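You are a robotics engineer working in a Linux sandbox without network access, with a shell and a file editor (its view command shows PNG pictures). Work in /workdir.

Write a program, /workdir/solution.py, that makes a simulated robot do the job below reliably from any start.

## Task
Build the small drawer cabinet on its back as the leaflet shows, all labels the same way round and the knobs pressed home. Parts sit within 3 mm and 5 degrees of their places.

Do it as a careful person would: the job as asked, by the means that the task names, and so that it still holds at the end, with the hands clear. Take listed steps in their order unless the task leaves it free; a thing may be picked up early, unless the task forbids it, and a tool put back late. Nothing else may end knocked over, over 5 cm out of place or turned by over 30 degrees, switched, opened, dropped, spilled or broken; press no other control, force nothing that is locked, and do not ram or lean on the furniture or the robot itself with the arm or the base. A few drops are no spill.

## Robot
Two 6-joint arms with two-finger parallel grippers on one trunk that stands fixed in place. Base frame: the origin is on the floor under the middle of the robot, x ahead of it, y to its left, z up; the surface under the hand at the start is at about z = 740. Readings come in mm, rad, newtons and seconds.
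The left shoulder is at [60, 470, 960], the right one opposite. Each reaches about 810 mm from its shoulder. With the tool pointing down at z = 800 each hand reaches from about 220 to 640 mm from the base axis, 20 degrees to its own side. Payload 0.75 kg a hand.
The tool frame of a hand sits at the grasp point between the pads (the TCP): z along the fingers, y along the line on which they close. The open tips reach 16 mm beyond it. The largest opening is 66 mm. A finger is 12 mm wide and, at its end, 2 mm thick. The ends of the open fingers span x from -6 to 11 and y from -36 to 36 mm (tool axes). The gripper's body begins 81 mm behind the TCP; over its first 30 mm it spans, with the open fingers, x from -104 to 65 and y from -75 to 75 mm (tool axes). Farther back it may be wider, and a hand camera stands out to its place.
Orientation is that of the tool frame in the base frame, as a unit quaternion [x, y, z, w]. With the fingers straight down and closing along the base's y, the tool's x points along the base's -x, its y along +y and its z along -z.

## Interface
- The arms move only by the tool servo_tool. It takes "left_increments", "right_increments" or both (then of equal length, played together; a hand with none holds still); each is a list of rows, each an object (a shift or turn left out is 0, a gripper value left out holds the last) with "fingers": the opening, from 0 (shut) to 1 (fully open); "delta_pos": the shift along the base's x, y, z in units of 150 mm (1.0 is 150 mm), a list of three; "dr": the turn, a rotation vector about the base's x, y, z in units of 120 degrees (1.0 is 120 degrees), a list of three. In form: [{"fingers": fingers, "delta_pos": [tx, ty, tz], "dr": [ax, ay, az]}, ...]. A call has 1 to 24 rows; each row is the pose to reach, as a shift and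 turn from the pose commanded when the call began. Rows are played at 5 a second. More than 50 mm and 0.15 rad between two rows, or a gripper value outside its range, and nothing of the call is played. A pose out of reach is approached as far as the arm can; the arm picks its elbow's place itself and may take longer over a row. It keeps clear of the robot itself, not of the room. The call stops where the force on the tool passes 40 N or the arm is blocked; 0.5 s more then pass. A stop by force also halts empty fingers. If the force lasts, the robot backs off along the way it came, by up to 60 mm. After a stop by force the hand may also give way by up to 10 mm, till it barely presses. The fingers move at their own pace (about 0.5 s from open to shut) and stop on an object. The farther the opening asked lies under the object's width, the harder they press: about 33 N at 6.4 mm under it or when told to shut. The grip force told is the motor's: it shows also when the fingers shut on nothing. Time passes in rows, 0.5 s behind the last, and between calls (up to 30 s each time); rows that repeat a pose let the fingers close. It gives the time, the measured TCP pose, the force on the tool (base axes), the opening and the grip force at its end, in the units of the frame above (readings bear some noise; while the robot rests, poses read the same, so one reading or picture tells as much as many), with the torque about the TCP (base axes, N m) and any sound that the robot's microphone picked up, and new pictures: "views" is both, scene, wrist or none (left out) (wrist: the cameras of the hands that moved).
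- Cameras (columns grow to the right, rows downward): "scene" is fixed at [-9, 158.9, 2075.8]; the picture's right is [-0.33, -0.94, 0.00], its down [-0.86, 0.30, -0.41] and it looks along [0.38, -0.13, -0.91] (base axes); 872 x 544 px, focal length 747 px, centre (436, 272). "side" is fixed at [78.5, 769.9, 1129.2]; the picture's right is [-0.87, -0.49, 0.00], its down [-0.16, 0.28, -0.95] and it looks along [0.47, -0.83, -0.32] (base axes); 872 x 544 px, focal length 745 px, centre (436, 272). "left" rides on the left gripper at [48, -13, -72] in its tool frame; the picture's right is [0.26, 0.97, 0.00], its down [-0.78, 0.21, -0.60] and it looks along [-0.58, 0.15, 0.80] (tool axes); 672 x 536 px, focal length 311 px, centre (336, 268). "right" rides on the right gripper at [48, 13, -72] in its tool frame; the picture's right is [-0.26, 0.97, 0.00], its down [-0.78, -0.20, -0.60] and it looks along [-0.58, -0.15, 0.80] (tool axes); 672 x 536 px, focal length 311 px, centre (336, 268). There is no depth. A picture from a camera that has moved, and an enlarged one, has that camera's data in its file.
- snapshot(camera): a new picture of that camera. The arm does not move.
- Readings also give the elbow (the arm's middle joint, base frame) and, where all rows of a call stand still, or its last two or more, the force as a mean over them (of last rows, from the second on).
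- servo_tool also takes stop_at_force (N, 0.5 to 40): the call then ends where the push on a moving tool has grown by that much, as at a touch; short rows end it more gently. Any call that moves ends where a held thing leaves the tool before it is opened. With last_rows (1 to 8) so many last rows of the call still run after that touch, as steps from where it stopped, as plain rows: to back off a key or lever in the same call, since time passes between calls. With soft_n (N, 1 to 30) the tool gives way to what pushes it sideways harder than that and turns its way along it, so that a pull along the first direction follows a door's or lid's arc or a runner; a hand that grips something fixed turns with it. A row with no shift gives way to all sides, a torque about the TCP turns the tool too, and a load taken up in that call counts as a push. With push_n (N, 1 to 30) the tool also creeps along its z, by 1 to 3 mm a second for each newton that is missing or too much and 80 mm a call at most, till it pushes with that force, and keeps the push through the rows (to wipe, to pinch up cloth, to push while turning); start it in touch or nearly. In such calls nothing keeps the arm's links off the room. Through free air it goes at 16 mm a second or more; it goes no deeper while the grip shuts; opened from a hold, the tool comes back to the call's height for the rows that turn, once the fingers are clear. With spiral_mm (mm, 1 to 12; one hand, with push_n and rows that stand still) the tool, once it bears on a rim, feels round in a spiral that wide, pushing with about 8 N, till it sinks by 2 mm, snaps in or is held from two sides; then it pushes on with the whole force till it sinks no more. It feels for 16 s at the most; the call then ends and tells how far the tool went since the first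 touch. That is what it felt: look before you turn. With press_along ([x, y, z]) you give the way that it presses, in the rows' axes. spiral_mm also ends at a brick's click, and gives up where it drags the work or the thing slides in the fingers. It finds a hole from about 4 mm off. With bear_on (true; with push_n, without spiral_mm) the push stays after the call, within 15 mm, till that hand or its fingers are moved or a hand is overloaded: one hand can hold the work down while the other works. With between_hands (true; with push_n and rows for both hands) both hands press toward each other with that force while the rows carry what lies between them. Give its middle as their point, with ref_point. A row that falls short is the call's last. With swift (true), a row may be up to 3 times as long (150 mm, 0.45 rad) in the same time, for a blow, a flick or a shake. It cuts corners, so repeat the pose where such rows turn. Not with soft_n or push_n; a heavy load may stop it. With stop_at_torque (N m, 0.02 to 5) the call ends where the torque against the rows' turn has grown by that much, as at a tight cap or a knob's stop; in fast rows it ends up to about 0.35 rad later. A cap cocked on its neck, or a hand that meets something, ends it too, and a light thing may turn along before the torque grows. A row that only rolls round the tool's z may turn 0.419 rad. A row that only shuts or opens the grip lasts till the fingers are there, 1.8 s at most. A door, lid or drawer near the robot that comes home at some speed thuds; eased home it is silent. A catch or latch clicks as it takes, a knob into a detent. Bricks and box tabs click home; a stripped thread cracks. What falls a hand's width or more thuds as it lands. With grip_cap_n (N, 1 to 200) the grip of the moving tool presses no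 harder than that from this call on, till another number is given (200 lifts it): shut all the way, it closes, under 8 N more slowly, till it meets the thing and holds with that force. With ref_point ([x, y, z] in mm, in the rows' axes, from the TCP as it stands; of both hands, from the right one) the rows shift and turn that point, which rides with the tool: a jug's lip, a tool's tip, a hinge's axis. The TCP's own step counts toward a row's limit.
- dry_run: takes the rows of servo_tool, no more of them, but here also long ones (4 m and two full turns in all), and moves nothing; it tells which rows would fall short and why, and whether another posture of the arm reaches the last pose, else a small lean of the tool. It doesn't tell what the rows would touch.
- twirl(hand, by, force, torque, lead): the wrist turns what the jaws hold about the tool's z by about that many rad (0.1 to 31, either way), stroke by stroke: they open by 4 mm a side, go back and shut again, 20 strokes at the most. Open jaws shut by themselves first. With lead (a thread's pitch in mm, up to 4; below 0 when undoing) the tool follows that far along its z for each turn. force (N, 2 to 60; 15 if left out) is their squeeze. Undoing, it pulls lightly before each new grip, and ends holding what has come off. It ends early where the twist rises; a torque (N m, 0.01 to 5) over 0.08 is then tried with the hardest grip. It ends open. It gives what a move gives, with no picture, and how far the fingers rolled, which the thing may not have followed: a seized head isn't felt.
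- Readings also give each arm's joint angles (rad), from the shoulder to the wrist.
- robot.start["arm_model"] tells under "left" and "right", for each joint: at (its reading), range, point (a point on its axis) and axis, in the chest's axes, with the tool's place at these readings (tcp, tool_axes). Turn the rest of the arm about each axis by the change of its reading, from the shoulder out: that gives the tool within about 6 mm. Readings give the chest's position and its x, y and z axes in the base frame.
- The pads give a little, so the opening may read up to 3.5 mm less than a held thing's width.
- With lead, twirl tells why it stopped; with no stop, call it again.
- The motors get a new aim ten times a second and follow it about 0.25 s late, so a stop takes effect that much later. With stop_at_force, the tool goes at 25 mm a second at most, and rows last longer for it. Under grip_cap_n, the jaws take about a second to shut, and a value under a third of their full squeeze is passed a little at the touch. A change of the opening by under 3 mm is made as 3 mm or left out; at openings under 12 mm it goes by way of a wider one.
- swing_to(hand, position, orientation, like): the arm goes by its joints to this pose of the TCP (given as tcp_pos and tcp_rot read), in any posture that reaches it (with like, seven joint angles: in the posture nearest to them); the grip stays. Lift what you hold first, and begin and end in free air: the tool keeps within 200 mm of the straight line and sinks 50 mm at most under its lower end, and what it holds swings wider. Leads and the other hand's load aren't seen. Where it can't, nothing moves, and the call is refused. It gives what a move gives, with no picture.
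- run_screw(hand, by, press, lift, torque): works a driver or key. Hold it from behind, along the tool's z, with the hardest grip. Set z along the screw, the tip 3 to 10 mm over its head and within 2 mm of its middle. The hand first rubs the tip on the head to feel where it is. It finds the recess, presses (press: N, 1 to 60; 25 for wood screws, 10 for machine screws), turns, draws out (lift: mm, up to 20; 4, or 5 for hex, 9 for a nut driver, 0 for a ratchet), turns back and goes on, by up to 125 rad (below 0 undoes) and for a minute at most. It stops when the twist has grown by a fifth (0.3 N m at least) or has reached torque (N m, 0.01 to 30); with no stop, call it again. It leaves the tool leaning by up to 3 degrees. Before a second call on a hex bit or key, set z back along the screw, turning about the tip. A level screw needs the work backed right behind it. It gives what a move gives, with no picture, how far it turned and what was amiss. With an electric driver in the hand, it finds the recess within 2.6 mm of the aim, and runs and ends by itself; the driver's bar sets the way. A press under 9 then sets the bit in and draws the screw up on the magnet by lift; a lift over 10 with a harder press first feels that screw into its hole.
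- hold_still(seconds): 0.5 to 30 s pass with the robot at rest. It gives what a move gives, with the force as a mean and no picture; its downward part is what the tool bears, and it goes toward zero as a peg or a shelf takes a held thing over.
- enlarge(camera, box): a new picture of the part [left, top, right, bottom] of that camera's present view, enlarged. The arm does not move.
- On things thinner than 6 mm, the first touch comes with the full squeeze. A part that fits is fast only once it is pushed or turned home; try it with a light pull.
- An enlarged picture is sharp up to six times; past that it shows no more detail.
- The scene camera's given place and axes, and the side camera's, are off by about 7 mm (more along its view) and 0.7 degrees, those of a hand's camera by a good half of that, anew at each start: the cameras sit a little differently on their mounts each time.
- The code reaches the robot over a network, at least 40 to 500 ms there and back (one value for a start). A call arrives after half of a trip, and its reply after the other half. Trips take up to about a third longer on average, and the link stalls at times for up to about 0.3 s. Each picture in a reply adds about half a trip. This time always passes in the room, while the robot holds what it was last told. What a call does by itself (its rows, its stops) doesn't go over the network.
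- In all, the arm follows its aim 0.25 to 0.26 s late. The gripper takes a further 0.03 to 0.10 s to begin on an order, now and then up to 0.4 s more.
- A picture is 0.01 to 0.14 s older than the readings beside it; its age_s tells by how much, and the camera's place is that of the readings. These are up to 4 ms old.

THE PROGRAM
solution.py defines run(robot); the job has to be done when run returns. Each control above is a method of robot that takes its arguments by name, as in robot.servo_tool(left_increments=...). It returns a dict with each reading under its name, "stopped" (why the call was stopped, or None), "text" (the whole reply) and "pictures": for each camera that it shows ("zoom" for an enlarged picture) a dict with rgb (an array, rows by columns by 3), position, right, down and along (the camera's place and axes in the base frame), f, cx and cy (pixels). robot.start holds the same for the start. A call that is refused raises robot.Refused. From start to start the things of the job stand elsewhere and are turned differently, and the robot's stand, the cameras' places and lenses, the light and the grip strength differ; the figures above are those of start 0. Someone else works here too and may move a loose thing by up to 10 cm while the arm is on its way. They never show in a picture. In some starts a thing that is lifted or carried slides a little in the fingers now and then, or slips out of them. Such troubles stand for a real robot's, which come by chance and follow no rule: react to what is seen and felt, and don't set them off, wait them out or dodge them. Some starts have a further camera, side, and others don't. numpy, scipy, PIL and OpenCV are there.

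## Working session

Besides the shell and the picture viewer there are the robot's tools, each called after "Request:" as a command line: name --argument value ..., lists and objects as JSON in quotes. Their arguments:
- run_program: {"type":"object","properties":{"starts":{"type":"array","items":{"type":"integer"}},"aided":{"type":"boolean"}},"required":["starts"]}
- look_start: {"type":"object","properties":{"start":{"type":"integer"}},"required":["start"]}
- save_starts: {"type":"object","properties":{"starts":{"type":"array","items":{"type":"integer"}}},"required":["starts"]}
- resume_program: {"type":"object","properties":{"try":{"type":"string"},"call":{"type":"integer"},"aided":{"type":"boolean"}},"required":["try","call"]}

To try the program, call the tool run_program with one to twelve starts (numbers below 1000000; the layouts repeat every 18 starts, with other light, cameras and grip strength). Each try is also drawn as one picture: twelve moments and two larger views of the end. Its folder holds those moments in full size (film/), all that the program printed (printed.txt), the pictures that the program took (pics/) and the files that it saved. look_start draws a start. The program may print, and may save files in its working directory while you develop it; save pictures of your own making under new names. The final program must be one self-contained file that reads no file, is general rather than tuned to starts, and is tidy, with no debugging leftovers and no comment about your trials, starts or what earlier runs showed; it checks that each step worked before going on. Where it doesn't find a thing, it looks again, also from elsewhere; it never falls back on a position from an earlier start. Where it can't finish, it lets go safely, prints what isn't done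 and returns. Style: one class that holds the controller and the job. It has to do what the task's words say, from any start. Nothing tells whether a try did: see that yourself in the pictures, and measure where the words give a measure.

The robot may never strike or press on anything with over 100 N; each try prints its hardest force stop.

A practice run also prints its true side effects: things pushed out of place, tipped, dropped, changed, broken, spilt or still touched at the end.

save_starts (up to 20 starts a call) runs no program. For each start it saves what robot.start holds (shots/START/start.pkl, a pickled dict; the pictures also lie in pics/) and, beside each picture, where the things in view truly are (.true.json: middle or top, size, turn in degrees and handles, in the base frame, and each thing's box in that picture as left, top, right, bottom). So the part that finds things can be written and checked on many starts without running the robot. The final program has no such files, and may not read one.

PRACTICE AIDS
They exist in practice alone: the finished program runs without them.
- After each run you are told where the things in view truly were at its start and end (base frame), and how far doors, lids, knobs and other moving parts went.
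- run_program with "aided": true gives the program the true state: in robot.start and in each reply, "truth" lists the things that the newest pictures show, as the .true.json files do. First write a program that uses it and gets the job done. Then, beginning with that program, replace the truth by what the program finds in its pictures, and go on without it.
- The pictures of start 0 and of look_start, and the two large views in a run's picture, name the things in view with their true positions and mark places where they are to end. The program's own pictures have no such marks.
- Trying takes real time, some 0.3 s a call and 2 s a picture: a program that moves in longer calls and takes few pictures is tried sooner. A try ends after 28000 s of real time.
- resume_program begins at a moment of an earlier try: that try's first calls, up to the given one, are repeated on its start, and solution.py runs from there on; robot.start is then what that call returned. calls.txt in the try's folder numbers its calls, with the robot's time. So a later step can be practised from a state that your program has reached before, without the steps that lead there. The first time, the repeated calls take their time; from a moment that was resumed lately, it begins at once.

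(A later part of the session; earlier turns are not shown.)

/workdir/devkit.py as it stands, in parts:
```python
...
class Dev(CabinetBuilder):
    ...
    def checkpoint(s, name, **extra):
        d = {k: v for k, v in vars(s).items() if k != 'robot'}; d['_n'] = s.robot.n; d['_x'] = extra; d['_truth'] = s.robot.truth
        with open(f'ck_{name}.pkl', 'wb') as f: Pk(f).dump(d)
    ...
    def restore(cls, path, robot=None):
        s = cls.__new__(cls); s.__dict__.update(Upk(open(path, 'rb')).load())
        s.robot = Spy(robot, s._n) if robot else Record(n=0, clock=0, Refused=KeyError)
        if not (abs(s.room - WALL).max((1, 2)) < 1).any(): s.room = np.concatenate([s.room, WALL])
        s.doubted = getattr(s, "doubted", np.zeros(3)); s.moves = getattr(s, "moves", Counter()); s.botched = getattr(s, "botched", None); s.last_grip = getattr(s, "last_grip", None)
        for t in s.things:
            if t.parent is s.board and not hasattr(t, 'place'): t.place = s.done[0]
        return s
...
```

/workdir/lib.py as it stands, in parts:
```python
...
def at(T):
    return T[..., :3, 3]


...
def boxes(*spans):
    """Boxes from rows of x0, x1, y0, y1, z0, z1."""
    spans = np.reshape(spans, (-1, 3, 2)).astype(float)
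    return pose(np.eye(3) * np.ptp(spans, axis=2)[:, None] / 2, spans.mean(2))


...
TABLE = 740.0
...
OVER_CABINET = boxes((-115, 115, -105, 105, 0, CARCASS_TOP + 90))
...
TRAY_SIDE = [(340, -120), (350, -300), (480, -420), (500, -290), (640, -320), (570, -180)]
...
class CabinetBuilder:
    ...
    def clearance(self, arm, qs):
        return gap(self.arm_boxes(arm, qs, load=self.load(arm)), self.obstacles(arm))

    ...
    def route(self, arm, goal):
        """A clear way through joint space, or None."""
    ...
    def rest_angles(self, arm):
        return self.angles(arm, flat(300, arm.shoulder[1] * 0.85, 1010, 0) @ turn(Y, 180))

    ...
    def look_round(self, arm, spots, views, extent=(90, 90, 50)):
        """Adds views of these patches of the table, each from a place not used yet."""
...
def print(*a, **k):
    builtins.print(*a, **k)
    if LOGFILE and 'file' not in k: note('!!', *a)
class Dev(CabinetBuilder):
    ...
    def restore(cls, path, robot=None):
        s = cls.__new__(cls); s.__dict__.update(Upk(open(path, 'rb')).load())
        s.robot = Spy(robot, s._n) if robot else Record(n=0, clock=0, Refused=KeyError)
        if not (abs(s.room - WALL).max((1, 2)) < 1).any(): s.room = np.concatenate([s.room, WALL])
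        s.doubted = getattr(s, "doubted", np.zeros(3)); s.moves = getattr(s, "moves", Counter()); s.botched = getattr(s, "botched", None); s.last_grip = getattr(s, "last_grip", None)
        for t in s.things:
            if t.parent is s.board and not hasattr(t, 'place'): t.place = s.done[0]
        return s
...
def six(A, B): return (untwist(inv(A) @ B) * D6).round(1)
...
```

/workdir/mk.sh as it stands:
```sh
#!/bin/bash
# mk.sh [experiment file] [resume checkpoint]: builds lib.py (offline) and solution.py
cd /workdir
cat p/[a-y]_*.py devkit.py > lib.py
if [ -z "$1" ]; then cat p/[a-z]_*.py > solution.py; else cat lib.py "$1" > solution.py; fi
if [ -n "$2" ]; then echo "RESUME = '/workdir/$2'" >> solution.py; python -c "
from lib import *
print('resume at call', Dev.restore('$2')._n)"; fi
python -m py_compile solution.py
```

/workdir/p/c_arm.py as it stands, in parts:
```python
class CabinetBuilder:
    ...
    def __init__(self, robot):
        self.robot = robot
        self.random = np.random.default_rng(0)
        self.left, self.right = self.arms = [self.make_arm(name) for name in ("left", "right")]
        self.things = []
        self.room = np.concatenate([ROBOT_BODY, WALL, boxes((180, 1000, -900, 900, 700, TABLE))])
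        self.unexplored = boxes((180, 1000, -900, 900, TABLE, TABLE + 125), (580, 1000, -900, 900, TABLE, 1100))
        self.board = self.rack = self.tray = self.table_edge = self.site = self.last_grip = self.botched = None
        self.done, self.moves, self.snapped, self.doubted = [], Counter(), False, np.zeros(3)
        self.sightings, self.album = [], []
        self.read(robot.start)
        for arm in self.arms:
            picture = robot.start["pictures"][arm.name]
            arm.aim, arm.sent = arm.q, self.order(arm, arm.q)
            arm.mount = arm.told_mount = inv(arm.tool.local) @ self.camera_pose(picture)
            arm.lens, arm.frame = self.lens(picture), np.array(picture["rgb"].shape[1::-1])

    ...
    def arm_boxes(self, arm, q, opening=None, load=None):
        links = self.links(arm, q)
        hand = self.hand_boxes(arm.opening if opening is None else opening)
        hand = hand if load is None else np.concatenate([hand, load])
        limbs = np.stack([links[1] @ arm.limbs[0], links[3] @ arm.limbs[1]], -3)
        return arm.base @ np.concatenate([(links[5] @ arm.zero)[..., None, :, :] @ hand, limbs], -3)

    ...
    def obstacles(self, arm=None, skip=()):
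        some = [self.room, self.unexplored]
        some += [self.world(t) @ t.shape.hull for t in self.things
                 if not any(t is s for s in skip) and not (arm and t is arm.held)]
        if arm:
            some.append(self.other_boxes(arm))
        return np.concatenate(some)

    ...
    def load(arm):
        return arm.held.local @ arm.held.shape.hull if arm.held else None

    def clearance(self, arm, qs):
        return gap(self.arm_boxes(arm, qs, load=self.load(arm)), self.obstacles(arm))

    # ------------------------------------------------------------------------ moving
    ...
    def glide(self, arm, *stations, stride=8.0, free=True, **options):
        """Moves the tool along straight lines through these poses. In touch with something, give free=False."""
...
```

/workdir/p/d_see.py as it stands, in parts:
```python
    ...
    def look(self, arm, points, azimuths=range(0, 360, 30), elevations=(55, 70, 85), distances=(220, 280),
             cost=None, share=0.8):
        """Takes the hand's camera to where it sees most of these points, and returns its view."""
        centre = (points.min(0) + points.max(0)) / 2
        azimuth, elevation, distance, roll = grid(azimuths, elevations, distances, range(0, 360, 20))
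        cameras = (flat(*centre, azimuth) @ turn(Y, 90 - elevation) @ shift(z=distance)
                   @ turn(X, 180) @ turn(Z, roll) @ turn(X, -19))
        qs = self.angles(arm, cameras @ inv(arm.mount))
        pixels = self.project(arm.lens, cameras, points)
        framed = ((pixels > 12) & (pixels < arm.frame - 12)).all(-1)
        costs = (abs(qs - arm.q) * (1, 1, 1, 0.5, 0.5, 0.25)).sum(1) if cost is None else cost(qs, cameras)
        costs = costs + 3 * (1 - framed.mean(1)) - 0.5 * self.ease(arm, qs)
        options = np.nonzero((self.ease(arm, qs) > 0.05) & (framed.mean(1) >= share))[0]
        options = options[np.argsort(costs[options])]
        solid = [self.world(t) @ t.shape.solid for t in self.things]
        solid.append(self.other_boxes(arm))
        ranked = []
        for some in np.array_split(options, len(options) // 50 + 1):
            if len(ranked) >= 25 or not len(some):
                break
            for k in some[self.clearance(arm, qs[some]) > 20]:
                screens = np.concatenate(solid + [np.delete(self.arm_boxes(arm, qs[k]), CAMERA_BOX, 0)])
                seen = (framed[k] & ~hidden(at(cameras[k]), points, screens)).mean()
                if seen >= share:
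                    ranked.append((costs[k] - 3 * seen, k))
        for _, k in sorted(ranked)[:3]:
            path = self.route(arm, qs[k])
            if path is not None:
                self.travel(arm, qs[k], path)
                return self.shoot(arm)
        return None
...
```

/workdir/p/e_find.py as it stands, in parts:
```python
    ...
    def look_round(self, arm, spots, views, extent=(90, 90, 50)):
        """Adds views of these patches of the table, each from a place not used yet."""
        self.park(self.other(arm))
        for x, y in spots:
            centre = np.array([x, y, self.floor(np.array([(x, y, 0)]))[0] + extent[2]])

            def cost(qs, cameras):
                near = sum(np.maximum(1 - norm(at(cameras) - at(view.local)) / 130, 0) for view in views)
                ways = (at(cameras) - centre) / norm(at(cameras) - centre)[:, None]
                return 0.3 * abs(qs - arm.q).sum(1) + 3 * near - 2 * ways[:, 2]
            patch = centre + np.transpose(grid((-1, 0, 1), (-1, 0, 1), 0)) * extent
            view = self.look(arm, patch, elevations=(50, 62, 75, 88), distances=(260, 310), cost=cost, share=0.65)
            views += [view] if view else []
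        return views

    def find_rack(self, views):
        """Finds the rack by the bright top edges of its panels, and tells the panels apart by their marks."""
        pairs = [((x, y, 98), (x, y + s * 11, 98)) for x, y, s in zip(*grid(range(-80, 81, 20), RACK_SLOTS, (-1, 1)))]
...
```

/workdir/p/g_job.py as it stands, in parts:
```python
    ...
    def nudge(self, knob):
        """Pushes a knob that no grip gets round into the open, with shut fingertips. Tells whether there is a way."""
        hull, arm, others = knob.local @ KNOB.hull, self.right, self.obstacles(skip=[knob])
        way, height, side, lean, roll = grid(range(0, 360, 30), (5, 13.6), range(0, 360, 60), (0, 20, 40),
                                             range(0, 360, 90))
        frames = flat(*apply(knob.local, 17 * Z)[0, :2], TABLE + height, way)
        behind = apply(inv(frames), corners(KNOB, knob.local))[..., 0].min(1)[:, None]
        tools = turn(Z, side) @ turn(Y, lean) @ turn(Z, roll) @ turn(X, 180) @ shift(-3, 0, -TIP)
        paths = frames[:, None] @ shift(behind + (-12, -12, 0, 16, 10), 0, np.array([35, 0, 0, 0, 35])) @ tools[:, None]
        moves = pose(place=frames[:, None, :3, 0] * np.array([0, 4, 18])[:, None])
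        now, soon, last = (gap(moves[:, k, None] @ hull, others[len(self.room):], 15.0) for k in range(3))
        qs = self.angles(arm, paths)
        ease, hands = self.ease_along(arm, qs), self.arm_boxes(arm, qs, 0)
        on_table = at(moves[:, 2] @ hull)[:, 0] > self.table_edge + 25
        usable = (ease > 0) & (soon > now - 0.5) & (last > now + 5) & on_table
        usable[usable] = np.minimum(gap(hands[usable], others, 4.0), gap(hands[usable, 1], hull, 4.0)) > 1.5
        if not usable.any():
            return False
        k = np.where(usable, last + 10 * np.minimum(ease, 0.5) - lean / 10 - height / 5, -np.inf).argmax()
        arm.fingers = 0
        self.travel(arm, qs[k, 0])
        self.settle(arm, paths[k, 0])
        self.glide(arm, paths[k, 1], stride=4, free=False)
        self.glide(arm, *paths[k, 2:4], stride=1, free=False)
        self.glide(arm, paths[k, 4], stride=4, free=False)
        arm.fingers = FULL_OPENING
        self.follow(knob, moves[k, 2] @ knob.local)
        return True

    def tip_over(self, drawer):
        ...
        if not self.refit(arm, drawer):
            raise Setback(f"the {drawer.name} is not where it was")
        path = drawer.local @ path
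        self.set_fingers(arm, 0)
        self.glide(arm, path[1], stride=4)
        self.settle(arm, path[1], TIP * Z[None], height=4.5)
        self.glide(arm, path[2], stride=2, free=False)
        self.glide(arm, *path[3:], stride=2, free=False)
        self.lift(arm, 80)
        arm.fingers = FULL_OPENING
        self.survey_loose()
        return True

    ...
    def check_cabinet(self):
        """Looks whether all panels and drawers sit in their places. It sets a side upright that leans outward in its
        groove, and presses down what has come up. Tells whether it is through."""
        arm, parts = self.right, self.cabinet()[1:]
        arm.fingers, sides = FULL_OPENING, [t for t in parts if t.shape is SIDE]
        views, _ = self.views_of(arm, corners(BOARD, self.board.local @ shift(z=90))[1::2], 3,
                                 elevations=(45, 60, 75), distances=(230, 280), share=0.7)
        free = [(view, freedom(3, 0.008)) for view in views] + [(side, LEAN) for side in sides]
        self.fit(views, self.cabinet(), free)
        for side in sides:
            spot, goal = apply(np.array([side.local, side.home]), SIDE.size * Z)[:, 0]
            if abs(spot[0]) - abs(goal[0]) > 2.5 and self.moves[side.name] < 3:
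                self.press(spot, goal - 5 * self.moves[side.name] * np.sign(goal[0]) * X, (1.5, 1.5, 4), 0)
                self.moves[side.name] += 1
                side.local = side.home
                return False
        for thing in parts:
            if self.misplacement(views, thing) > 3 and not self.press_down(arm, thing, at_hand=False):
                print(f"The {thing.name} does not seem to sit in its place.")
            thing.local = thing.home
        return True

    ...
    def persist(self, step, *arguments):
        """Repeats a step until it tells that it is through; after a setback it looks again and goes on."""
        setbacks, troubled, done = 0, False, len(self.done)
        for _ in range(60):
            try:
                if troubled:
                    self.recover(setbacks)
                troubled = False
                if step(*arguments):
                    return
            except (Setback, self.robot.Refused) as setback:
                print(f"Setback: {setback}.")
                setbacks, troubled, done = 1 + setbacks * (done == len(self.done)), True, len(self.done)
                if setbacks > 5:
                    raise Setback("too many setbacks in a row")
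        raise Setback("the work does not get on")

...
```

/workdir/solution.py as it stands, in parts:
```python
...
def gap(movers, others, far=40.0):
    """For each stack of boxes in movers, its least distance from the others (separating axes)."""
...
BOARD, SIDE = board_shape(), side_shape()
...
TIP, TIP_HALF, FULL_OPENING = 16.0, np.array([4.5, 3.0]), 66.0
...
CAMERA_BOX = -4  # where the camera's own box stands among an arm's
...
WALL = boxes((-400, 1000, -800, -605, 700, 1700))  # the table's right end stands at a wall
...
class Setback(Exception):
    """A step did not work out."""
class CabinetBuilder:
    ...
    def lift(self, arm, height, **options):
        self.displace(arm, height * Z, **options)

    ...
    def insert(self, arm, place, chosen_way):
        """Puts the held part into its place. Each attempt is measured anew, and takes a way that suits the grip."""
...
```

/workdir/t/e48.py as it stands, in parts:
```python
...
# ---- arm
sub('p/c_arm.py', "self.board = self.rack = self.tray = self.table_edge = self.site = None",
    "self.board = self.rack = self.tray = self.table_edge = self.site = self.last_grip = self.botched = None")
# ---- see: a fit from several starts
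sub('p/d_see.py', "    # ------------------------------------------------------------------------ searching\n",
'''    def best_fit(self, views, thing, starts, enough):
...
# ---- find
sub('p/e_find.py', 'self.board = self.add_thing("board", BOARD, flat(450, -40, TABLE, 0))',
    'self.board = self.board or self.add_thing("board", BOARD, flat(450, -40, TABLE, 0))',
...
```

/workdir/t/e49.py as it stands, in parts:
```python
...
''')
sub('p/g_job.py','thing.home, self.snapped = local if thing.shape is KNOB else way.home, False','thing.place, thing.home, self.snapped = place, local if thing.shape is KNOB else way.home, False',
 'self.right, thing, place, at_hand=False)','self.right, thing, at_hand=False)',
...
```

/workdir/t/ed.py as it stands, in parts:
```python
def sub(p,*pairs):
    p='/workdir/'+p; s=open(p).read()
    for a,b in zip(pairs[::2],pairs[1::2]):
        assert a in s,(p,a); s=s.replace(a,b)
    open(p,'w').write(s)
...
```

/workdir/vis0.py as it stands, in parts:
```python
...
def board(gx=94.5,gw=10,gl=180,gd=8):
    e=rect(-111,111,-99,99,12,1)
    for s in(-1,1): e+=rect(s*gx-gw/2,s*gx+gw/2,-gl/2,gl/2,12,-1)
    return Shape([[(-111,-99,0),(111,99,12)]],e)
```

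Request:
run_program --starts '[103]' --aided true

```text
start 103: the program ran to its end; ended at 1428 s after 518 calls; force stops 0; side effects: none; picture: runs/069_start103/film.png
truly, at the start (base frame, mm): grooved back board middle [532.0, 3.0, 746.0], turned 8.0 degrees; housed side panel middle [489.0, 348.0, 796.0], turned -1.0 degrees; housed side panel middle [486.0, 204.0, 796.0], turned -1.0 degrees; slotted panel middle [487.0, 240.0, 792.0], turned -1.0 degrees; short upright middle [488.0, 312.0, 792.0], turned -1.0 degrees; plain panel middle [490.0, 384.0, 792.0], turned -1.0 degrees; plain panel middle [488.0, 276.0, 792.0], turned -1.0 degrees; plain panel middle [486.0, 168.0, 792.0], turned -1.0 degrees; red drawer box middle [665.0, -344.0, 763.0], turned -88.0 degrees; yellow drawer box middle [378.0, -95.0, 763.0], turned -180.0 degrees; green drawer box middle [424.0, -295.0, 796.0], turned 0.0 degrees; blue drawer box middle [545.0, -248.0, 796.0], turned 17.0 degrees; wide drawer box middle [485.0, -380.0, 796.0], turned 0.0 degrees; wooden knob middle [332.0, -195.0, 758.0], turned 90.0 degrees; wooden knob middle [332.0, -245.0, 758.0], turned 90.0 degrees; wooden knob middle [332.0, -295.0, 758.0], turned 90.0 degrees
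truly, at the end (base frame, mm): grooved back board middle [354.0, 32.0, 746.0], turned 79.0 degrees; housed side panel middle [373.0, 125.0, 792.0], turned 169.0 degrees; housed side panel middle [335.0, -62.0, 792.0], turned -11.0 degrees; slotted panel middle [380.0, 27.0, 796.0], turned -101.0 degrees; short upright middle [380.0, 26.0, 796.0], turned 168.0 degrees; plain panel middle [274.0, 48.0, 796.0], turned 79.0 degrees; plain panel middle [327.0, 37.0, 796.0], turned 79.0 degrees; plain panel middle [433.0, 15.0, 796.0], turned -101.0 degrees; red drawer box middle [665.0, -386.0, 783.0], turned 144.0 degrees; yellow drawer box middle [397.0, -26.0, 796.0], turned -101.0 degrees; green drawer box middle [363.0, 78.0, 796.0], turned -101.0 degrees; blue drawer box middle [344.0, -15.0, 796.0], turned -101.0 degrees; wide drawer box middle [301.0, 42.0, 796.0], turned -101.0 degrees; wooden knob middle [332.0, -195.0, 758.0], turned 90.0 degrees; wooden knob middle [332.0, -245.0, 758.0], turned 90.0 degrees; wooden knob middle [332.0, -295.0, 758.0], turned 90.0 degrees
solution.py:1055: RuntimeWarning: invalid value encountered in divide
  return total / len(pairs) / len(views)
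The red drawer is not to be found.
Traceback (most recent call last):
  File "solution.py", line 1900, in find_knobs
    for T in self.find_standing_knobs(views):
             ~~~~~~~~~~~~~~~~~~~~~~~~^^^^^^^
  File "solution.py", line 1444, in find_standing_knobs
    found = [self.fit_knob(views, images, shift(*hole)) for hole in holes]
             ~~~~~~~~~~~~~^^^^^^^^^^^^^^^^^^^^^^^^^^^^^
  File "solution.py", line 1396, in fit_knob
    for k in np.argsort(norm(ways) ** 4 / ways[:, 2] ** 3):
                                          ~~~~^^^^^^
IndexError: too many indices for array: array is 1-dimensional, but 2 were indexed
done 11 of 17; calls 518 cpu 105
```

```bash
cd /workdir && ./mk.sh && tail -12 runs/069_start103/log.txt && ls runs/069_start103 && cat > t/stuck4.py <<'EOF'
from lib import *
d = Dev.restore('runs/069_start103/ck_fail.pkl')
arm=d.right
print(at(arm.tool.local), arm.q, arm.opening, arm.fingers, at(arm.mount), six(arm.told_mount, arm.mount))
d.unexplored=np.concatenate([boxes((180, 1000, -900, 900, TABLE, TABLE + 125)), d.board.local@OVER_CABINET])
print('clear', d.clearance(arm,arm.q[None]), 'route', d.route(arm,d.rest_angles(arm)) is not None)
d.travel=lambda *a: None; d.shoot=lambda arm: Record(local=arm.tool.local); d.park=lambda a: False
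for o in (0,10,20,30,66):
    arm.opening=arm.fingers=o
    print(o, len(d.look_round(arm, TRAY_SIDE, [])))
EOF
python t/stuck4.py
```

```text
[477 t=1328] take blue drawer right merit 1.8 lean 5 [ 437. -300.  752.] for [47.  0. 12.]
[480 t=1336]   refit drawer True 0.97 [-1.7  1.7 -0.6  0.1  0.1 -0.2]
[483 t=1342]   taken: open 46.5 moved [-1.9  2.2 -0.9  0.1  0.2  0. ]
[487 t=1352]   watch: board [-0.4 -0.4  0.1 -0.   0.1 -0.2] held [-0.9  0.1  0.2 -0.1  0.4 -0.3] 0.96 201
[497 t=1380]   lead_in True [-1.8 -1.3 16.  -0.2  0.3 -0. ]
[501 t=1387]   misplaced 3.1 0.99 134 [ 0.8 -0.2  3.   0.  -0.  -0. ]
[507 t=1394]   misplaced 1.2 0.9 596 [ 0.7  0.6  0.4  0.7 -0.  -0.1]
[507 t=1394] CK 11 done
[509 t=1400]   refit drawer True 0.78 [-0.9 -0.3  0.3 -0.1 -0.   0.4]
!! The red drawer is not to be found.
[518 t=1428] FAILED
!! done 11 of 17; calls 518 cpu 105
calls.txt
ck_0053.pkl
ck_0080.pkl
ck_0094.pkl
ck_0112.pkl
ck_0127.pkl
ck_0141.pkl
ck_0171.pkl
ck_0200.pkl
ck_0238.pkl
ck_0276.pkl
ck_0311.pkl
ck_0347.pkl
ck_0383.pkl
ck_0408.pkl
ck_0439.pkl
ck_0464.pkl
ck_0477.pkl
ck_0507.pkl
ck_fail.pkl
film
film.png
log.pkl
log.txt
pics
printed.txt
solution.py
[ 661.91 -462.75  871.18] [-0.1   0.89  0.87  0.38  1.24 -2.28] 0.0 66.0 [ 43.06  11.92 -71.55] [ 0.7  4.4  3.3  0.1  0.  -0.2]
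clear [-11.92] route True
0 0
10 6
20 6
30 6
66 6
```

```bash
cd /workdir && cp -r p /tmp/p_066 && cat t/ed.py && python - <<'EOF'
import sys; sys.path.insert(0,'t')
from ed import *
sub('p/d_see.py', '''        """Takes the hand's camera to where it sees most of these points, and returns its view."""
        centre = (points.min(0) + points.max(0)) / 2
''', '''        """Opens the hand, takes its camera to where it sees most of these points, and returns its view."""
        arm.fingers, centre = FULL_OPENING, (points.min(0) + points.max(0)) / 2
''', '''                screens = np.concatenate(solid + [np.delete(self.arm_boxes(arm, qs[k]), CAMERA_BOX, 0)])
''', '''                screens = np.concatenate(solid + [np.delete(self.arm_boxes(arm, qs[k], FULL_OPENING), CAMERA_BOX, 0)])
''')
sub('p/c_arm.py', '''        return gap(self.arm_boxes(arm, qs, load=self.load(arm)), self.obstacles(arm))
''', '''        return gap(self.arm_boxes(arm, qs, max(arm.opening, arm.fingers), self.load(arm)), self.obstacles(arm))
''')
sub('p/e_find.py', '''            views += [view] if view else []
        return views
''', '''            views += [view] if view else []
        if not views:
            raise Setback(f"the {arm.name} camera finds no place to look from")
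        return views
''')
sub('p/g_job.py', '''        self.glide(arm, paths[k, 4], stride=4, free=False)
        arm.fingers = FULL_OPENING
''', '''        self.glide(arm, paths[k, 4], stride=4, free=False)
''', '''        self.lift(arm, 80)
        arm.fingers = FULL_OPENING
''', '''        self.lift(arm, 80)
''', '''        arm.fingers, sides = FULL_OPENING, [t for t in parts if t.shape is SIDE]
''', '''        sides = [t for t in parts if t.shape is SIDE]
''')
EOF
./mk.sh && python t/stuck4.py && awk 'length>120' solution.py; ./mk.sh x/full.py runs/069_start103/ck_0507.pkl
```

```text
def sub(p,*pairs):
    p='/workdir/'+p; s=open(p).read()
    for a,b in zip(pairs[::2],pairs[1::2]):
        assert a in s,(p,a); s=s.replace(a,b)
    open(p,'w').write(s)
def cut(p,start,end,new):
    p='/workdir/'+p; s=open(p).read(); i=s.index(start); j=s.index(end,i) if end else len(s)
    open(p,'w').write(s[:i]+new+s[j:])
[ 661.91 -462.75  871.18] [-0.1   0.89  0.87  0.38  1.24 -2.28] 0.0 66.0 [ 43.06  11.92 -71.55] [ 0.7  4.4  3.3  0.1  0.  -0.2]
clear [-23.18] route True
0 6
10 6
20 6
30 6
66 6
resume at call 507
```

View /workdir/runs/066_start104/film.png

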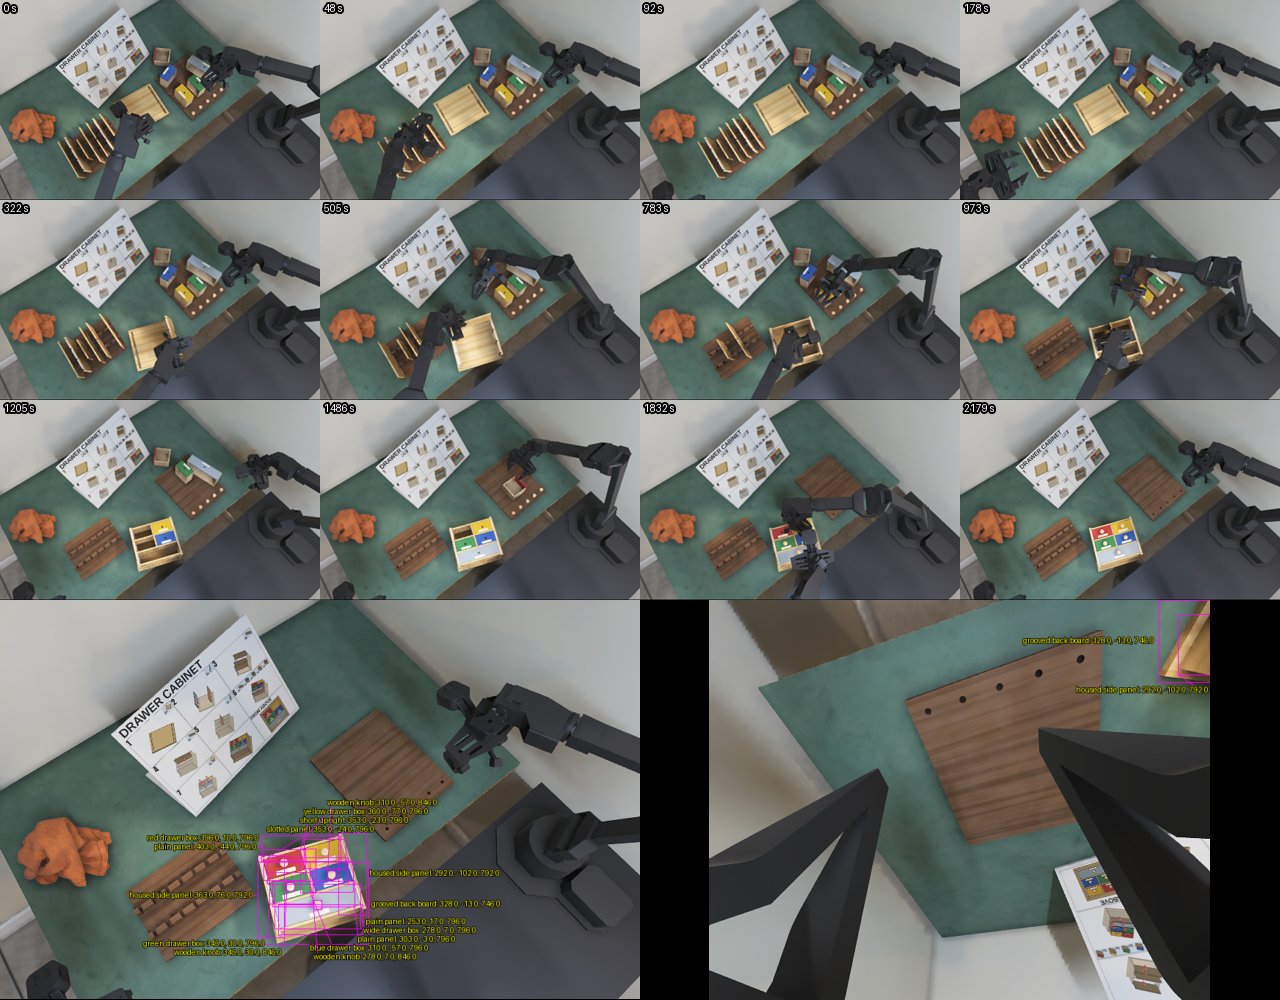

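Request:
resume_program --try "069_start103" --call 507 --aided true

```text
start 103: the program ran to its end; ended at 2091 s after 300 calls; force stops 0; side effects: none; picture: runs/070_start103/film.png
truly, at the start (base frame, mm): grooved back board middle [532.0, 3.0, 746.0], turned 8.0 degrees; housed side panel middle [489.0, 348.0, 796.0], turned -1.0 degrees; housed side panel middle [486.0, 204.0, 796.0], turned -1.0 degrees; slotted panel middle [487.0, 240.0, 792.0], turned -1.0 degrees; short upright middle [488.0, 312.0, 792.0], turned -1.0 degrees; plain panel middle [490.0, 384.0, 792.0], turned -1.0 degrees; plain panel middle [488.0, 276.0, 792.0], turned -1.0 degrees; plain panel middle [486.0, 168.0, 792.0], turned -1.0 degrees; red drawer box middle [665.0, -344.0, 763.0], turned -88.0 degrees; yellow drawer box middle [378.0, -95.0, 763.0], turned -180.0 degrees; green drawer box middle [424.0, -295.0, 796.0], turned 0.0 degrees; blue drawer box middle [545.0, -248.0, 796.0], turned 17.0 degrees; wide drawer box middle [485.0, -380.0, 796.0], turned 0.0 degrees; wooden knob middle [332.0, -195.0, 758.0], turned 90.0 degrees; wooden knob middle [332.0, -245.0, 758.0], turned 90.0 degrees; wooden knob middle [332.0, -295.0, 758.0], turned 90.0 degrees
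truly, at the end (base frame, mm): grooved back board middle [354.0, 31.0, 746.0], turned 79.0 degrees; housed side panel middle [373.0, 125.0, 792.0], turned 168.0 degrees; housed side panel middle [335.0, -62.0, 792.0], turned -11.0 degrees; slotted panel middle [380.0, 26.0, 796.0], turned -101.0 degrees; short upright middle [380.0, 25.0, 796.0], turned 169.0 degrees; plain panel middle [275.0, 48.0, 796.0], turned 79.0 degrees; plain panel middle [327.0, 36.0, 796.0], turned 78.0 degrees; plain panel middle [433.0, 15.0, 796.0], turned -101.0 degrees; red drawer box middle [416.0, 66.0, 796.0], turned -101.0 degrees; yellow drawer box middle [397.0, -26.0, 796.0], turned -101.0 degrees; green drawer box middle [363.0, 78.0, 796.0], turned -101.0 degrees; blue drawer box middle [345.0, -15.0, 796.0], turned -101.0 degrees; wide drawer box middle [301.0, 42.0, 796.0], turned -101.0 degrees; wooden knob middle [301.0, 42.0, 846.0], turned -42.0 degrees; wooden knob middle [363.0, 78.0, 846.0], turned -162.0 degrees; wooden knob middle [345.0, -15.0, 846.0], turned 153.0 degrees
done 17 of 17; calls 807 cpu 43
```

```bash
cd /workdir && python - <<'EOF'
import sys; sys.path.insert(0,'t')
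from ed import *
sub('p/c_arm.py', '''        self.robot = robot
        self.random''', '''        self.robot = robot
        # Poor measurements can also leave a calculation without a solution.
        self.troubles = (Setback, robot.Refused, ValueError, IndexError)
        self.random''')
sub('p/g_job.py', '''            except (Setback, self.robot.Refused) as setback:
''', '''            except self.troubles as setback:
''')
sub('devkit.py', '''d = {k: v for k, v in vars(s).items() if k != 'robot'}''', '''d = {k: v for k, v in vars(s).items() if k not in ('robot', 'troubles')}''',
'''        if not (abs(s.room - WALL)''', '''        s.troubles = (Setback, s.robot.Refused)
        if not (abs(s.room - WALL)''')
EOF
grep -n "troubles" p/*.py; ./mk.sh && awk 'length>120' solution.py; cp solution.py /tmp/final_B.py
```

```text
p/c_arm.py:7:        self.troubles = (Setback, robot.Refused, ValueError, IndexError)
p/g_job.py:468:            except self.troubles as setback:
p/g_job.py:490:            except self.troubles as setback:
```

Request:
run_program --starts '[106,107,108,109,110,121]' --aided false

```text
start 106: the program ran to its end; ended at 2135 s after 871 calls; force stops 0; side effects: none; picture: runs/071_start106/film.png
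truly, at the start (base frame, mm): grooved back board middle [466.0, -13.0, 746.0], turned 108.0 degrees; housed side panel middle [420.0, 347.0, 796.0], turned 0.0 degrees; housed side panel middle [420.0, 203.0, 796.0], turned 0.0 degrees; slotted panel middle [420.0, 239.0, 792.0], turned 0.0 degrees; short upright middle [420.0, 311.0, 792.0], turned 0.0 degrees; plain panel middle [420.0, 383.0, 792.0], turned 0.0 degrees; plain panel middle [420.0, 275.0, 792.0], turned 0.0 degrees; plain panel middle [420.0, 167.0, 792.0], turned 0.0 degrees; red drawer box middle [581.0, -311.0, 792.0], turned -179.0 degrees; yellow drawer box middle [374.0, -210.0, 796.0], turned 180.0 degrees; green drawer box middle [431.0, -297.0, 796.0], turned -44.0 degrees; blue drawer box middle [496.0, -210.0, 796.0], turned 0.0 degrees; wide drawer box middle [435.0, -380.0, 796.0], turned 0.0 degrees; wooden knob middle [282.0, -195.0, 758.0], turned 90.0 degrees; wooden knob middle [282.0, -245.0, 758.0], turned 90.0 degrees; wooden knob middle [282.0, -295.0, 758.0], turned 90.0 degrees
truly, at the end (base frame, mm): grooved back board middle [291.0, 15.0, 746.0], turned 90.0 degrees; housed side panel middle [291.0, -80.0, 792.0], turned 0.0 degrees; housed side panel middle [292.0, 111.0, 792.0], turned 180.0 degrees; slotted panel middle [318.0, 15.0, 796.0], turned 90.0 degrees; short upright middle [318.0, 15.0, 796.0], turned 180.0 degrees; plain panel middle [210.0, 16.0, 796.0], turned -90.0 degrees; plain panel middle [264.0, 16.0, 796.0], turned -90.0 degrees; plain panel middle [373.0, 15.0, 796.0], turned -90.0 degrees; red drawer box middle [345.0, 62.0, 796.0], turned -90.0 degrees; yellow drawer box middle [345.0, -32.0, 796.0], turned -90.0 degrees; green drawer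 box middle [292.0, 63.0, 796.0], turned -90.0 degrees; blue drawer box middle [291.0, -32.0, 796.0], turned -90.0 degrees; wide drawer box middle [238.0, 15.0, 796.0], turned -90.0 degrees; wooden knob middle [238.0, 15.0, 846.0], turned -162.0 degrees; wooden knob middle [292.0, 63.0, 846.0], turned -29.0 degrees; wooden knob middle [291.0, -32.0, 846.0], turned -44.0 degrees
Setback: the cabinet is not where it was.
Setback: the side does not sit in its place.
Setback: the side does not sit in its place.

start 107: the program ran to its end; ended at 1642 s after 703 calls; force stops 0; side effects: none; picture: runs/071_start107/film.png
truly, at the start (base frame, mm): grooved back board middle [447.0, -16.0, 746.0], turned -89.0 degrees; housed side panel middle [458.0, 347.0, 796.0], turned 9.0 degrees; housed side panel middle [480.0, 204.0, 796.0], turned 9.0 degrees; slotted panel middle [475.0, 240.0, 792.0], turned 9.0 degrees; short upright middle [463.0, 311.0, 792.0], turned 9.0 degrees; plain panel middle [452.0, 382.0, 792.0], turned 9.0 degrees; plain panel middle [469.0, 275.0, 792.0], turned 9.0 degrees; plain panel middle [486.0, 169.0, 792.0], turned 9.0 degrees; red drawer box middle [656.0, -313.0, 790.0], turned -172.0 degrees; yellow drawer box middle [437.0, -210.0, 796.0], turned 175.0 degrees; green drawer box middle [430.0, -295.0, 796.0], turned -5.0 degrees; blue drawer box middle [559.0, -220.0, 796.0], turned -5.0 degrees; wide drawer box middle [484.0, -384.0, 796.0], turned -5.0 degrees; wooden knob middle [347.0, -188.0, 758.0], turned 85.0 degrees; wooden knob middle [343.0, -237.0, 758.0], turned 85.0 degrees; wooden knob middle [339.0, -287.0, 758.0], turned 85.0 degrees
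truly, at the end (base frame, mm): grooved back board middle [352.0, 6.0, 746.0], turned -99.0 degrees; housed side panel middle [337.0, -89.0, 792.0], turned -9.0 degrees; housed side panel middle [366.0, 100.0, 792.0], turned 171.0 degrees; slotted panel middle [378.0, 1.0, 796.0], turned 81.0 degrees; short upright middle [378.0, 1.0, 796.0], turned 171.0 degrees; plain panel middle [271.0, 18.0, 796.0], turned -99.0 degrees; plain panel middle [325.0, 9.0, 796.0], turned -99.0 degrees; plain panel middle [432.0, -7.0, 796.0], turned -99.0 degrees; red drawer box middle [412.0, 45.0, 796.0], turned -99.0 degrees; yellow drawer box middle [397.0, -49.0, 796.0], turned -99.0 degrees; green drawer box middle [359.0, 52.0, 796.0], turned -99.0 degrees; blue drawer box middle [345.0, -41.0, 796.0], turned -99.0 degrees; wide drawer box middle [298.0, 14.0, 796.0], turned -99.0 degrees; wooden knob middle [359.0, 52.0, 846.0], turned 149.0 degrees; wooden knob middle [298.0, 14.0, 846.0], turned 178.0 degrees; wooden knob middle [345.0, -41.0, 846.0], turned -179.0 degrees

start 108: the program ran to its end; ended at 2033 s after 766 calls; force stops 0; side effects: none; picture: runs/071_start108/film.png
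truly, at the start (base frame, mm): grooved back board middle [500.0, -9.0, 746.0], turned -81.0 degrees; housed side panel middle [470.0, 347.0, 796.0], turned 0.0 degrees; housed side panel middle [470.0, 203.0, 796.0], turned 0.0 degrees; slotted panel middle [470.0, 239.0, 792.0], turned 0.0 degrees; short upright middle [470.0, 311.0, 792.0], turned 0.0 degrees; plain panel middle [470.0, 383.0, 792.0], turned 0.0 degrees; plain panel middle [470.0, 275.0, 792.0], turned 0.0 degrees; plain panel middle [470.0, 167.0, 792.0], turned 0.0 degrees; red drawer box middle [551.0, -303.0, 796.0], turned -1.0 degrees; yellow drawer box middle [431.0, -216.0, 796.0], turned 179.0 degrees; green drawer box middle [429.0, -301.0, 796.0], turned -1.0 degrees; blue drawer box middle [553.0, -218.0, 796.0], turned -1.0 degrees; wide drawer box middle [539.0, -413.0, 796.0], turned 173.0 degrees; wooden knob middle [328.0, -68.0, 748.0], turned 19.0 degrees; wooden knob middle [338.0, -250.0, 758.0], turned 89.0 degrees; wooden knob middle [337.0, -300.0, 758.0], turned 89.0 degrees
truly, at the end (base frame, mm): grooved back board middle [349.0, 15.0, 746.0], turned -102.0 degrees; housed side panel middle [330.0, -79.0, 792.0], turned -12.0 degrees; housed side panel middle [368.0, 109.0, 792.0], turned 169.0 degrees; slotted panel middle [376.0, 10.0, 796.0], turned -101.0 degrees; short upright middle [376.0, 10.0, 796.0], turned -11.0 degrees; plain panel middle [270.0, 32.0, 796.0], turned -101.0 degrees; plain panel middle [323.0, 20.0, 796.0], turned 79.0 degrees; plain panel middle [429.0, -1.0, 796.0], turned -101.0 degrees; red drawer box middle [412.0, 51.0, 796.0], turned -101.0 degrees; yellow drawer box middle [394.0, -42.0, 796.0], turned -101.0 degrees; green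 drawer box middle [358.0, 61.0, 796.0], turned -101.0 degrees; blue drawer box middle [340.0, -31.0, 796.0], turned -101.0 degrees; wide drawer box middle [296.0, 26.0, 796.0], turned -101.0 degrees; wooden knob middle [394.0, -42.0, 846.0], turned -25.0 degrees; wooden knob middle [296.0, 26.0, 846.0], turned -75.0 degrees; wooden knob middle [340.0, -31.0, 846.0], turned -106.0 degrees
Setback: the yellow drawer is not where it was.

start 109: the program ran to its end; ended at 1707 s after 761 calls; force stops 0; side effects: none; picture: runs/071_start109/film.png
truly, at the start (base frame, mm): grooved back board middle [434.0, -117.0, 746.0], turned -1.0 degrees; housed side panel middle [441.0, 247.0, 796.0], turned -6.0 degrees; housed side panel middle [426.0, 104.0, 796.0], turned -6.0 degrees; slotted panel middle [430.0, 140.0, 792.0], turned -6.0 degrees; short upright middle [437.0, 211.0, 792.0], turned -6.0 degrees; plain panel middle [444.0, 283.0, 792.0], turned -6.0 degrees; plain panel middle [433.0, 175.0, 792.0], turned -6.0 degrees; plain panel middle [423.0, 68.0, 792.0], turned -6.0 degrees; red drawer box middle [493.0, -405.0, 796.0], turned -4.0 degrees; yellow drawer box middle [378.0, -311.0, 796.0], turned 176.0 degrees; green drawer box middle [372.0, -396.0, 796.0], turned -4.0 degrees; blue drawer box middle [509.0, -315.0, 796.0], turned 80.0 degrees; wide drawer box middle [426.0, -485.0, 796.0], turned -4.0 degrees; wooden knob middle [287.0, -289.0, 758.0], turned 86.0 degrees; wooden knob middle [284.0, -339.0, 758.0], turned 86.0 degrees; wooden knob middle [280.0, -389.0, 758.0], turned 86.0 degrees
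truly, at the end (base frame, mm): grooved back board middle [327.0, -60.0, 746.0], turned -11.0 degrees; housed side panel middle [420.0, -78.0, 792.0], turned 79.0 degrees; housed side panel middle [233.0, -43.0, 792.0], turned -101.0 degrees; slotted panel middle [332.0, -34.0, 796.0], turned -11.0 degrees; short upright middle [332.0, -34.0, 796.0], turned -101.0 degrees; plain panel middle [342.0, 19.0, 796.0], turned 169.0 degrees; plain panel middle [321.0, -87.0, 796.0], turned -11.0 degrees; plain panel middle [311.0, -140.0, 796.0], turned 169.0 degrees; red drawer box middle [290.0, 2.0, 796.0], turned -11.0 degrees; yellow drawer box middle [383.0, -16.0, 796.0], turned -11.0 degrees; green drawer box middle [280.0, -51.0, 796.0], turned -11.0 degrees; blue drawer box middle [373.0, -69.0, 796.0], turned -11.0 degrees; wide drawer box middle [317.0, -113.0, 796.0], turned -11.0 degrees; wooden knob middle [317.0, -113.0, 846.0], turned -120.0 degrees; wooden knob middle [280.0, -51.0, 846.0], turned -18.0 degrees; wooden knob middle [373.0, -69.0, 846.0], turned -140.0 degrees
Setback: the fingers do not get round the side.
Setback: the side does not sit in its place.
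Setback: the plain panel does not sit in its place.

start 110: the program ran to its end; ended at 2174 s after 884 calls; force stops 0; side effects: none; picture: runs/071_start110/film.png
truly, at the start (base frame, mm): grooved back board middle [475.0, -61.0, 746.0], turned -93.0 degrees; housed side panel middle [476.0, 298.0, 796.0], turned -5.0 degrees; housed side panel middle [463.0, 154.0, 796.0], turned -5.0 degrees; slotted panel middle [467.0, 190.0, 792.0], turned -5.0 degrees; short upright middle [473.0, 262.0, 792.0], turned -5.0 degrees; plain panel middle [480.0, 334.0, 792.0], turned -5.0 degrees; plain panel middle [470.0, 226.0, 792.0], turned -5.0 degrees; plain panel middle [460.0, 118.0, 792.0], turned -5.0 degrees; red drawer box middle [635.0, -341.0, 792.0], turned -159.0 degrees; yellow drawer box middle [424.0, -260.0, 796.0], turned -180.0 degrees; green drawer box middle [424.0, -345.0, 796.0], turned 0.0 degrees; blue drawer box middle [546.0, -260.0, 796.0], turned 0.0 degrees; wide drawer box middle [485.0, -430.0, 796.0], turned 0.0 degrees; wooden knob middle [302.0, -236.0, 752.0], turned 161.0 degrees; wooden knob middle [332.0, -295.0, 758.0], turned 90.0 degrees; wooden knob middle [332.0, -345.0, 758.0], turned 90.0 degrees
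truly, at the end (base frame, mm): grooved back board middle [317.0, -13.0, 746.0], turned -103.0 degrees; housed side panel middle [295.0, -106.0, 792.0], turned -13.0 degrees; housed side panel middle [338.0, 81.0, 792.0], turned 167.0 degrees; slotted panel middle [343.0, -18.0, 796.0], turned 77.0 degrees; short upright middle [343.0, -19.0, 796.0], turned -13.0 degrees; plain panel middle [238.0, 6.0, 796.0], turned -103.0 degrees; plain panel middle [290.0, -7.0, 796.0], turned -103.0 degrees; plain panel middle [396.0, -30.0, 796.0], turned -103.0 degrees; red drawer box middle [380.0, 21.0, 796.0], turned -103.0 degrees; yellow drawer box middle [359.0, -71.0, 796.0], turned -103.0 degrees; green drawer box middle [327.0, 33.0, 796.0], turned -102.0 degrees; blue drawer box middle [306.0, -59.0, 796.0], turned -103.0 degrees; wide drawer box middle [264.0, -1.0, 796.0], turned -103.0 degrees; wooden knob middle [359.0, -71.0, 846.0], turned 63.0 degrees; wooden knob middle [264.0, -1.0, 846.0], turned -115.0 degrees; wooden knob middle [327.0, 33.0, 846.0], turned -67.0 degrees
Setback: the right arm was stopped: stopped in row 7 (right hand): the held thing left the tool; the commanded pose is now the measured one.
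Setback: the fingers do not get round the red drawer.
Setback: the fingers do not get round the red drawer.
Setback: the knob is not where it was.

start 121: the program ran to its end; ended at 2000 s after 856 calls; force stops 0; side effects: none; picture: runs/071_start121/film.png
truly, at the start (base frame, mm): grooved back board middle [532.0, 3.0, 746.0], turned 8.0 degrees; housed side panel middle [489.0, 348.0, 796.0], turned -1.0 degrees; housed side panel middle [486.0, 204.0, 796.0], turned -1.0 degrees; slotted panel middle [487.0, 240.0, 792.0], turned -1.0 degrees; short upright middle [488.0, 312.0, 792.0], turned -1.0 degrees; plain panel middle [490.0, 384.0, 792.0], turned -1.0 degrees; plain panel middle [488.0, 276.0, 792.0], turned -1.0 degrees; plain panel middle [486.0, 168.0, 792.0], turned -1.0 degrees; red drawer box middle [665.0, -344.0, 763.0], turned -88.0 degrees; yellow drawer box middle [378.0, -95.0, 763.0], turned -180.0 degrees; green drawer box middle [424.0, -295.0, 796.0], turned 0.0 degrees; blue drawer box middle [545.0, -248.0, 796.0], turned 17.0 degrees; wide drawer box middle [485.0, -380.0, 796.0], turned 0.0 degrees; wooden knob middle [332.0, -195.0, 758.0], turned 90.0 degrees; wooden knob middle [332.0, -245.0, 758.0], turned 90.0 degrees; wooden knob middle [332.0, -295.0, 758.0], turned 90.0 degrees
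truly, at the end (base frame, mm): grooved back board middle [367.0, 22.0, 746.0], turned 78.0 degrees; housed side panel middle [347.0, -72.0, 792.0], turned -12.0 degrees; housed side panel middle [386.0, 115.0, 792.0], turned 168.0 degrees; slotted panel middle [393.0, 16.0, 796.0], turned -102.0 degrees; short upright middle [393.0, 16.0, 796.0], turned 168.0 degrees; plain panel middle [288.0, 38.0, 796.0], turned 78.0 degrees; plain panel middle [341.0, 27.0, 796.0], turned -102.0 degrees; plain panel middle [446.0, 5.0, 796.0], turned -102.0 degrees; red drawer box middle [429.0, 57.0, 796.0], turned -102.0 degrees; yellow drawer box middle [410.0, -35.0, 796.0], turned -102.0 degrees; green drawer box middle [376.0, 68.0, 796.0], turned -102.0 degrees; blue drawer box middle [358.0, -25.0, 796.0], turned -102.0 degrees; wide drawer box middle [314.0, 33.0, 796.0], turned -102.0 degrees; wooden knob middle [314.0, 33.0, 846.0], turned -144.0 degrees; wooden knob middle [376.0, 68.0, 846.0], turned -166.0 degrees; wooden knob middle [358.0, -25.0, 846.0], turned 156.0 degrees
Setback: the cabinet is not where it was.
Setback: the yellow drawer is not where it was.
```

```bash
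cd /workdir && cat > t/check.py <<'EOF'
"""Reads lines 'name: board x y a | side x y z a ; ...' and tells the largest misses in the board's frame."""
import sys, numpy as np
NAMES = 'side side slotted upright plain plain plain red yellow green blue wide knob knob knob'.split()
CELL = dict(red=(-47,54), yellow=(47,54), green=(-47,0), blue=(47,0), wide=(0,-54))
HOME = dict(side=[(95.5,0),(-95.5,0)], slotted=[(0,27)], upright=[(0,27)], plain=[(0,-81),(0,-27),(0,81)], knob=list(CELL.values()), **{k:[v] for k,v in CELL.items()})
for line in sys.stdin:
    if ':' not in line: continue
    name, rest = line.split(':'); rows = [np.array(r.split(), float) for r in rest.split(';')]
    b, rows = rows[0], rows[1:]; a = b[3] if abs((b[3]-rows[7][3]+180)%360-180) < 90 else b[3]+180
    c, s = np.cos(np.radians(a)), np.sin(np.radians(a)); mm, dz, deg = [], [], []
    for n, r in zip(NAMES, rows):
        p = np.array([[c, s], [-s, c]]) @ (r[:2]-b[:2]); mm.append(min(np.hypot(*(p-h)) for h in HOME[n]))
        dz.append(r[2]-dict(side=792, knob=846).get(n, 796))
        want = a + (90*np.sign(p[0]) if n=='side' else 90 if n=='upright' else 0); per = 360 if n in CELL or n=='side' else 180
        deg.append(0 if n=='knob' else abs((r[3]-want+per/2)%per-per/2))
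    print(name, f'max {max(mm):.1f} mm ({NAMES[int(np.argmax(mm))]}), dz {max(map(abs,dz)):.0f}, {max(deg):.0f} deg')
EOF
python t/check.py <<'EOF'
106: 291 15 746 90; 291 -80 792 0; 292 111 792 180; 318 15 796 90; 318 15 796 180; 210 16 796 -90; 264 16 796 -90; 373 15 796 -90; 345 62 796 -90; 345 -32 796 -90; 292 63 796 -90; 291 -32 796 -90; 238 15 796 -90; 238 15 846 0; 292 63 846 0; 291 -32 846 0
107: 352 6 746 -99; 337 -89 792 -9; 366 100 792 171; 378 1 796 81; 378 1 796 171; 271 18 796 -99; 325 9 796 -99; 432 -7 796 -99; 412 45 796 -99; 397 -49 796 -99; 359 52 796 -99; 345 -41 796 -99; 298 14 796 -99; 359 52 846 0; 298 14 846 0; 345 -41 846 0
108: 349 15 746 -102; 330 -79 792 -12; 368 109 792 169; 376 10 796 -101; 376 10 796 -11; 270 32 796 -101; 323 20 796 79; 429 -1 796 -101; 412 51 796 -101; 394 -42 796 -101; 358 61 796 -101; 340 -31 796 -101; 296 26 796 -101; 394 -42 846 0; 296 26 846 0; 340 -31 846 0
109: 327 -60 746 -11; 420 -78 792 79; 233 -43 792 -101; 332 -34 796 -11; 332 -34 796 -101; 342 19 796 169; 321 -87 796 -11; 311 -140 796 169; 290 2 796 -11; 383 -16 796 -11; 280 -51 796 -11; 373 -69 796 -11; 317 -113 796 -11; 317 -113 846 0; 280 -51 846 0; 373 -69 846 0
110: 317 -13 746 -103; 295 -106 792 -13; 338 81 792 167; 343 -18 796 77; 343 -19 796 -13; 238 6 796 -103; 290 -7 796 -103; 396 -30 796 -103; 380 21 796 -103; 359 -71 796 -103; 327 33 796 -102; 306 -59 796 -103; 264 -1 796 -103; 359 -71 846 0; 264 -1 846 0; 327 33 846 0
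121: 367 22 746 78; 347 -72 792 -12; 386 115 792 168; 393 16 796 -102; 393 16 796 168; 288 38 796 78; 341 27 796 -102; 446 5 796 -102; 429 57 796 -102; 410 -35 796 -102; 376 68 796 -102; 358 -25 796 -102; 314 33 796 -102; 314 33 846 0; 376 68 846 0; 358 -25 846 0
EOF
cat > t/ends.py <<'EOF'
import sys, glob, cv2, numpy as np
ims=[]
for r in sorted(glob.glob('runs/'+sys.argv[1])):
    im=cv2.imread(sorted(glob.glob(r+'/film/*.png'))[-1]); im=cv2.resize(im,(872,544)); cv2.putText(im,r[5:],(10,30),0,0.9,(0,0,255),2); ims.append(im)
while len(ims)%2: ims.append(0*ims[0])
cv2.imwrite('/tmp/ends.png',np.vstack([np.hstack(ims[k:k+2]) for k in range(0,len(ims),2)]))
EOF
python t/ends.py '071*'
```

```text
106 max 1.4 mm (green), dz 0, 0 deg
107 max 1.3 mm (plain), dz 0, 0 deg
108 max 2.0 mm (yellow), dz 0, 1 deg
109 max 1.2 mm (side), dz 0, 0 deg
110 max 1.2 mm (plain), dz 0, 1 deg
121 max 1.3 mm (blue), dz 0, 0 deg
```

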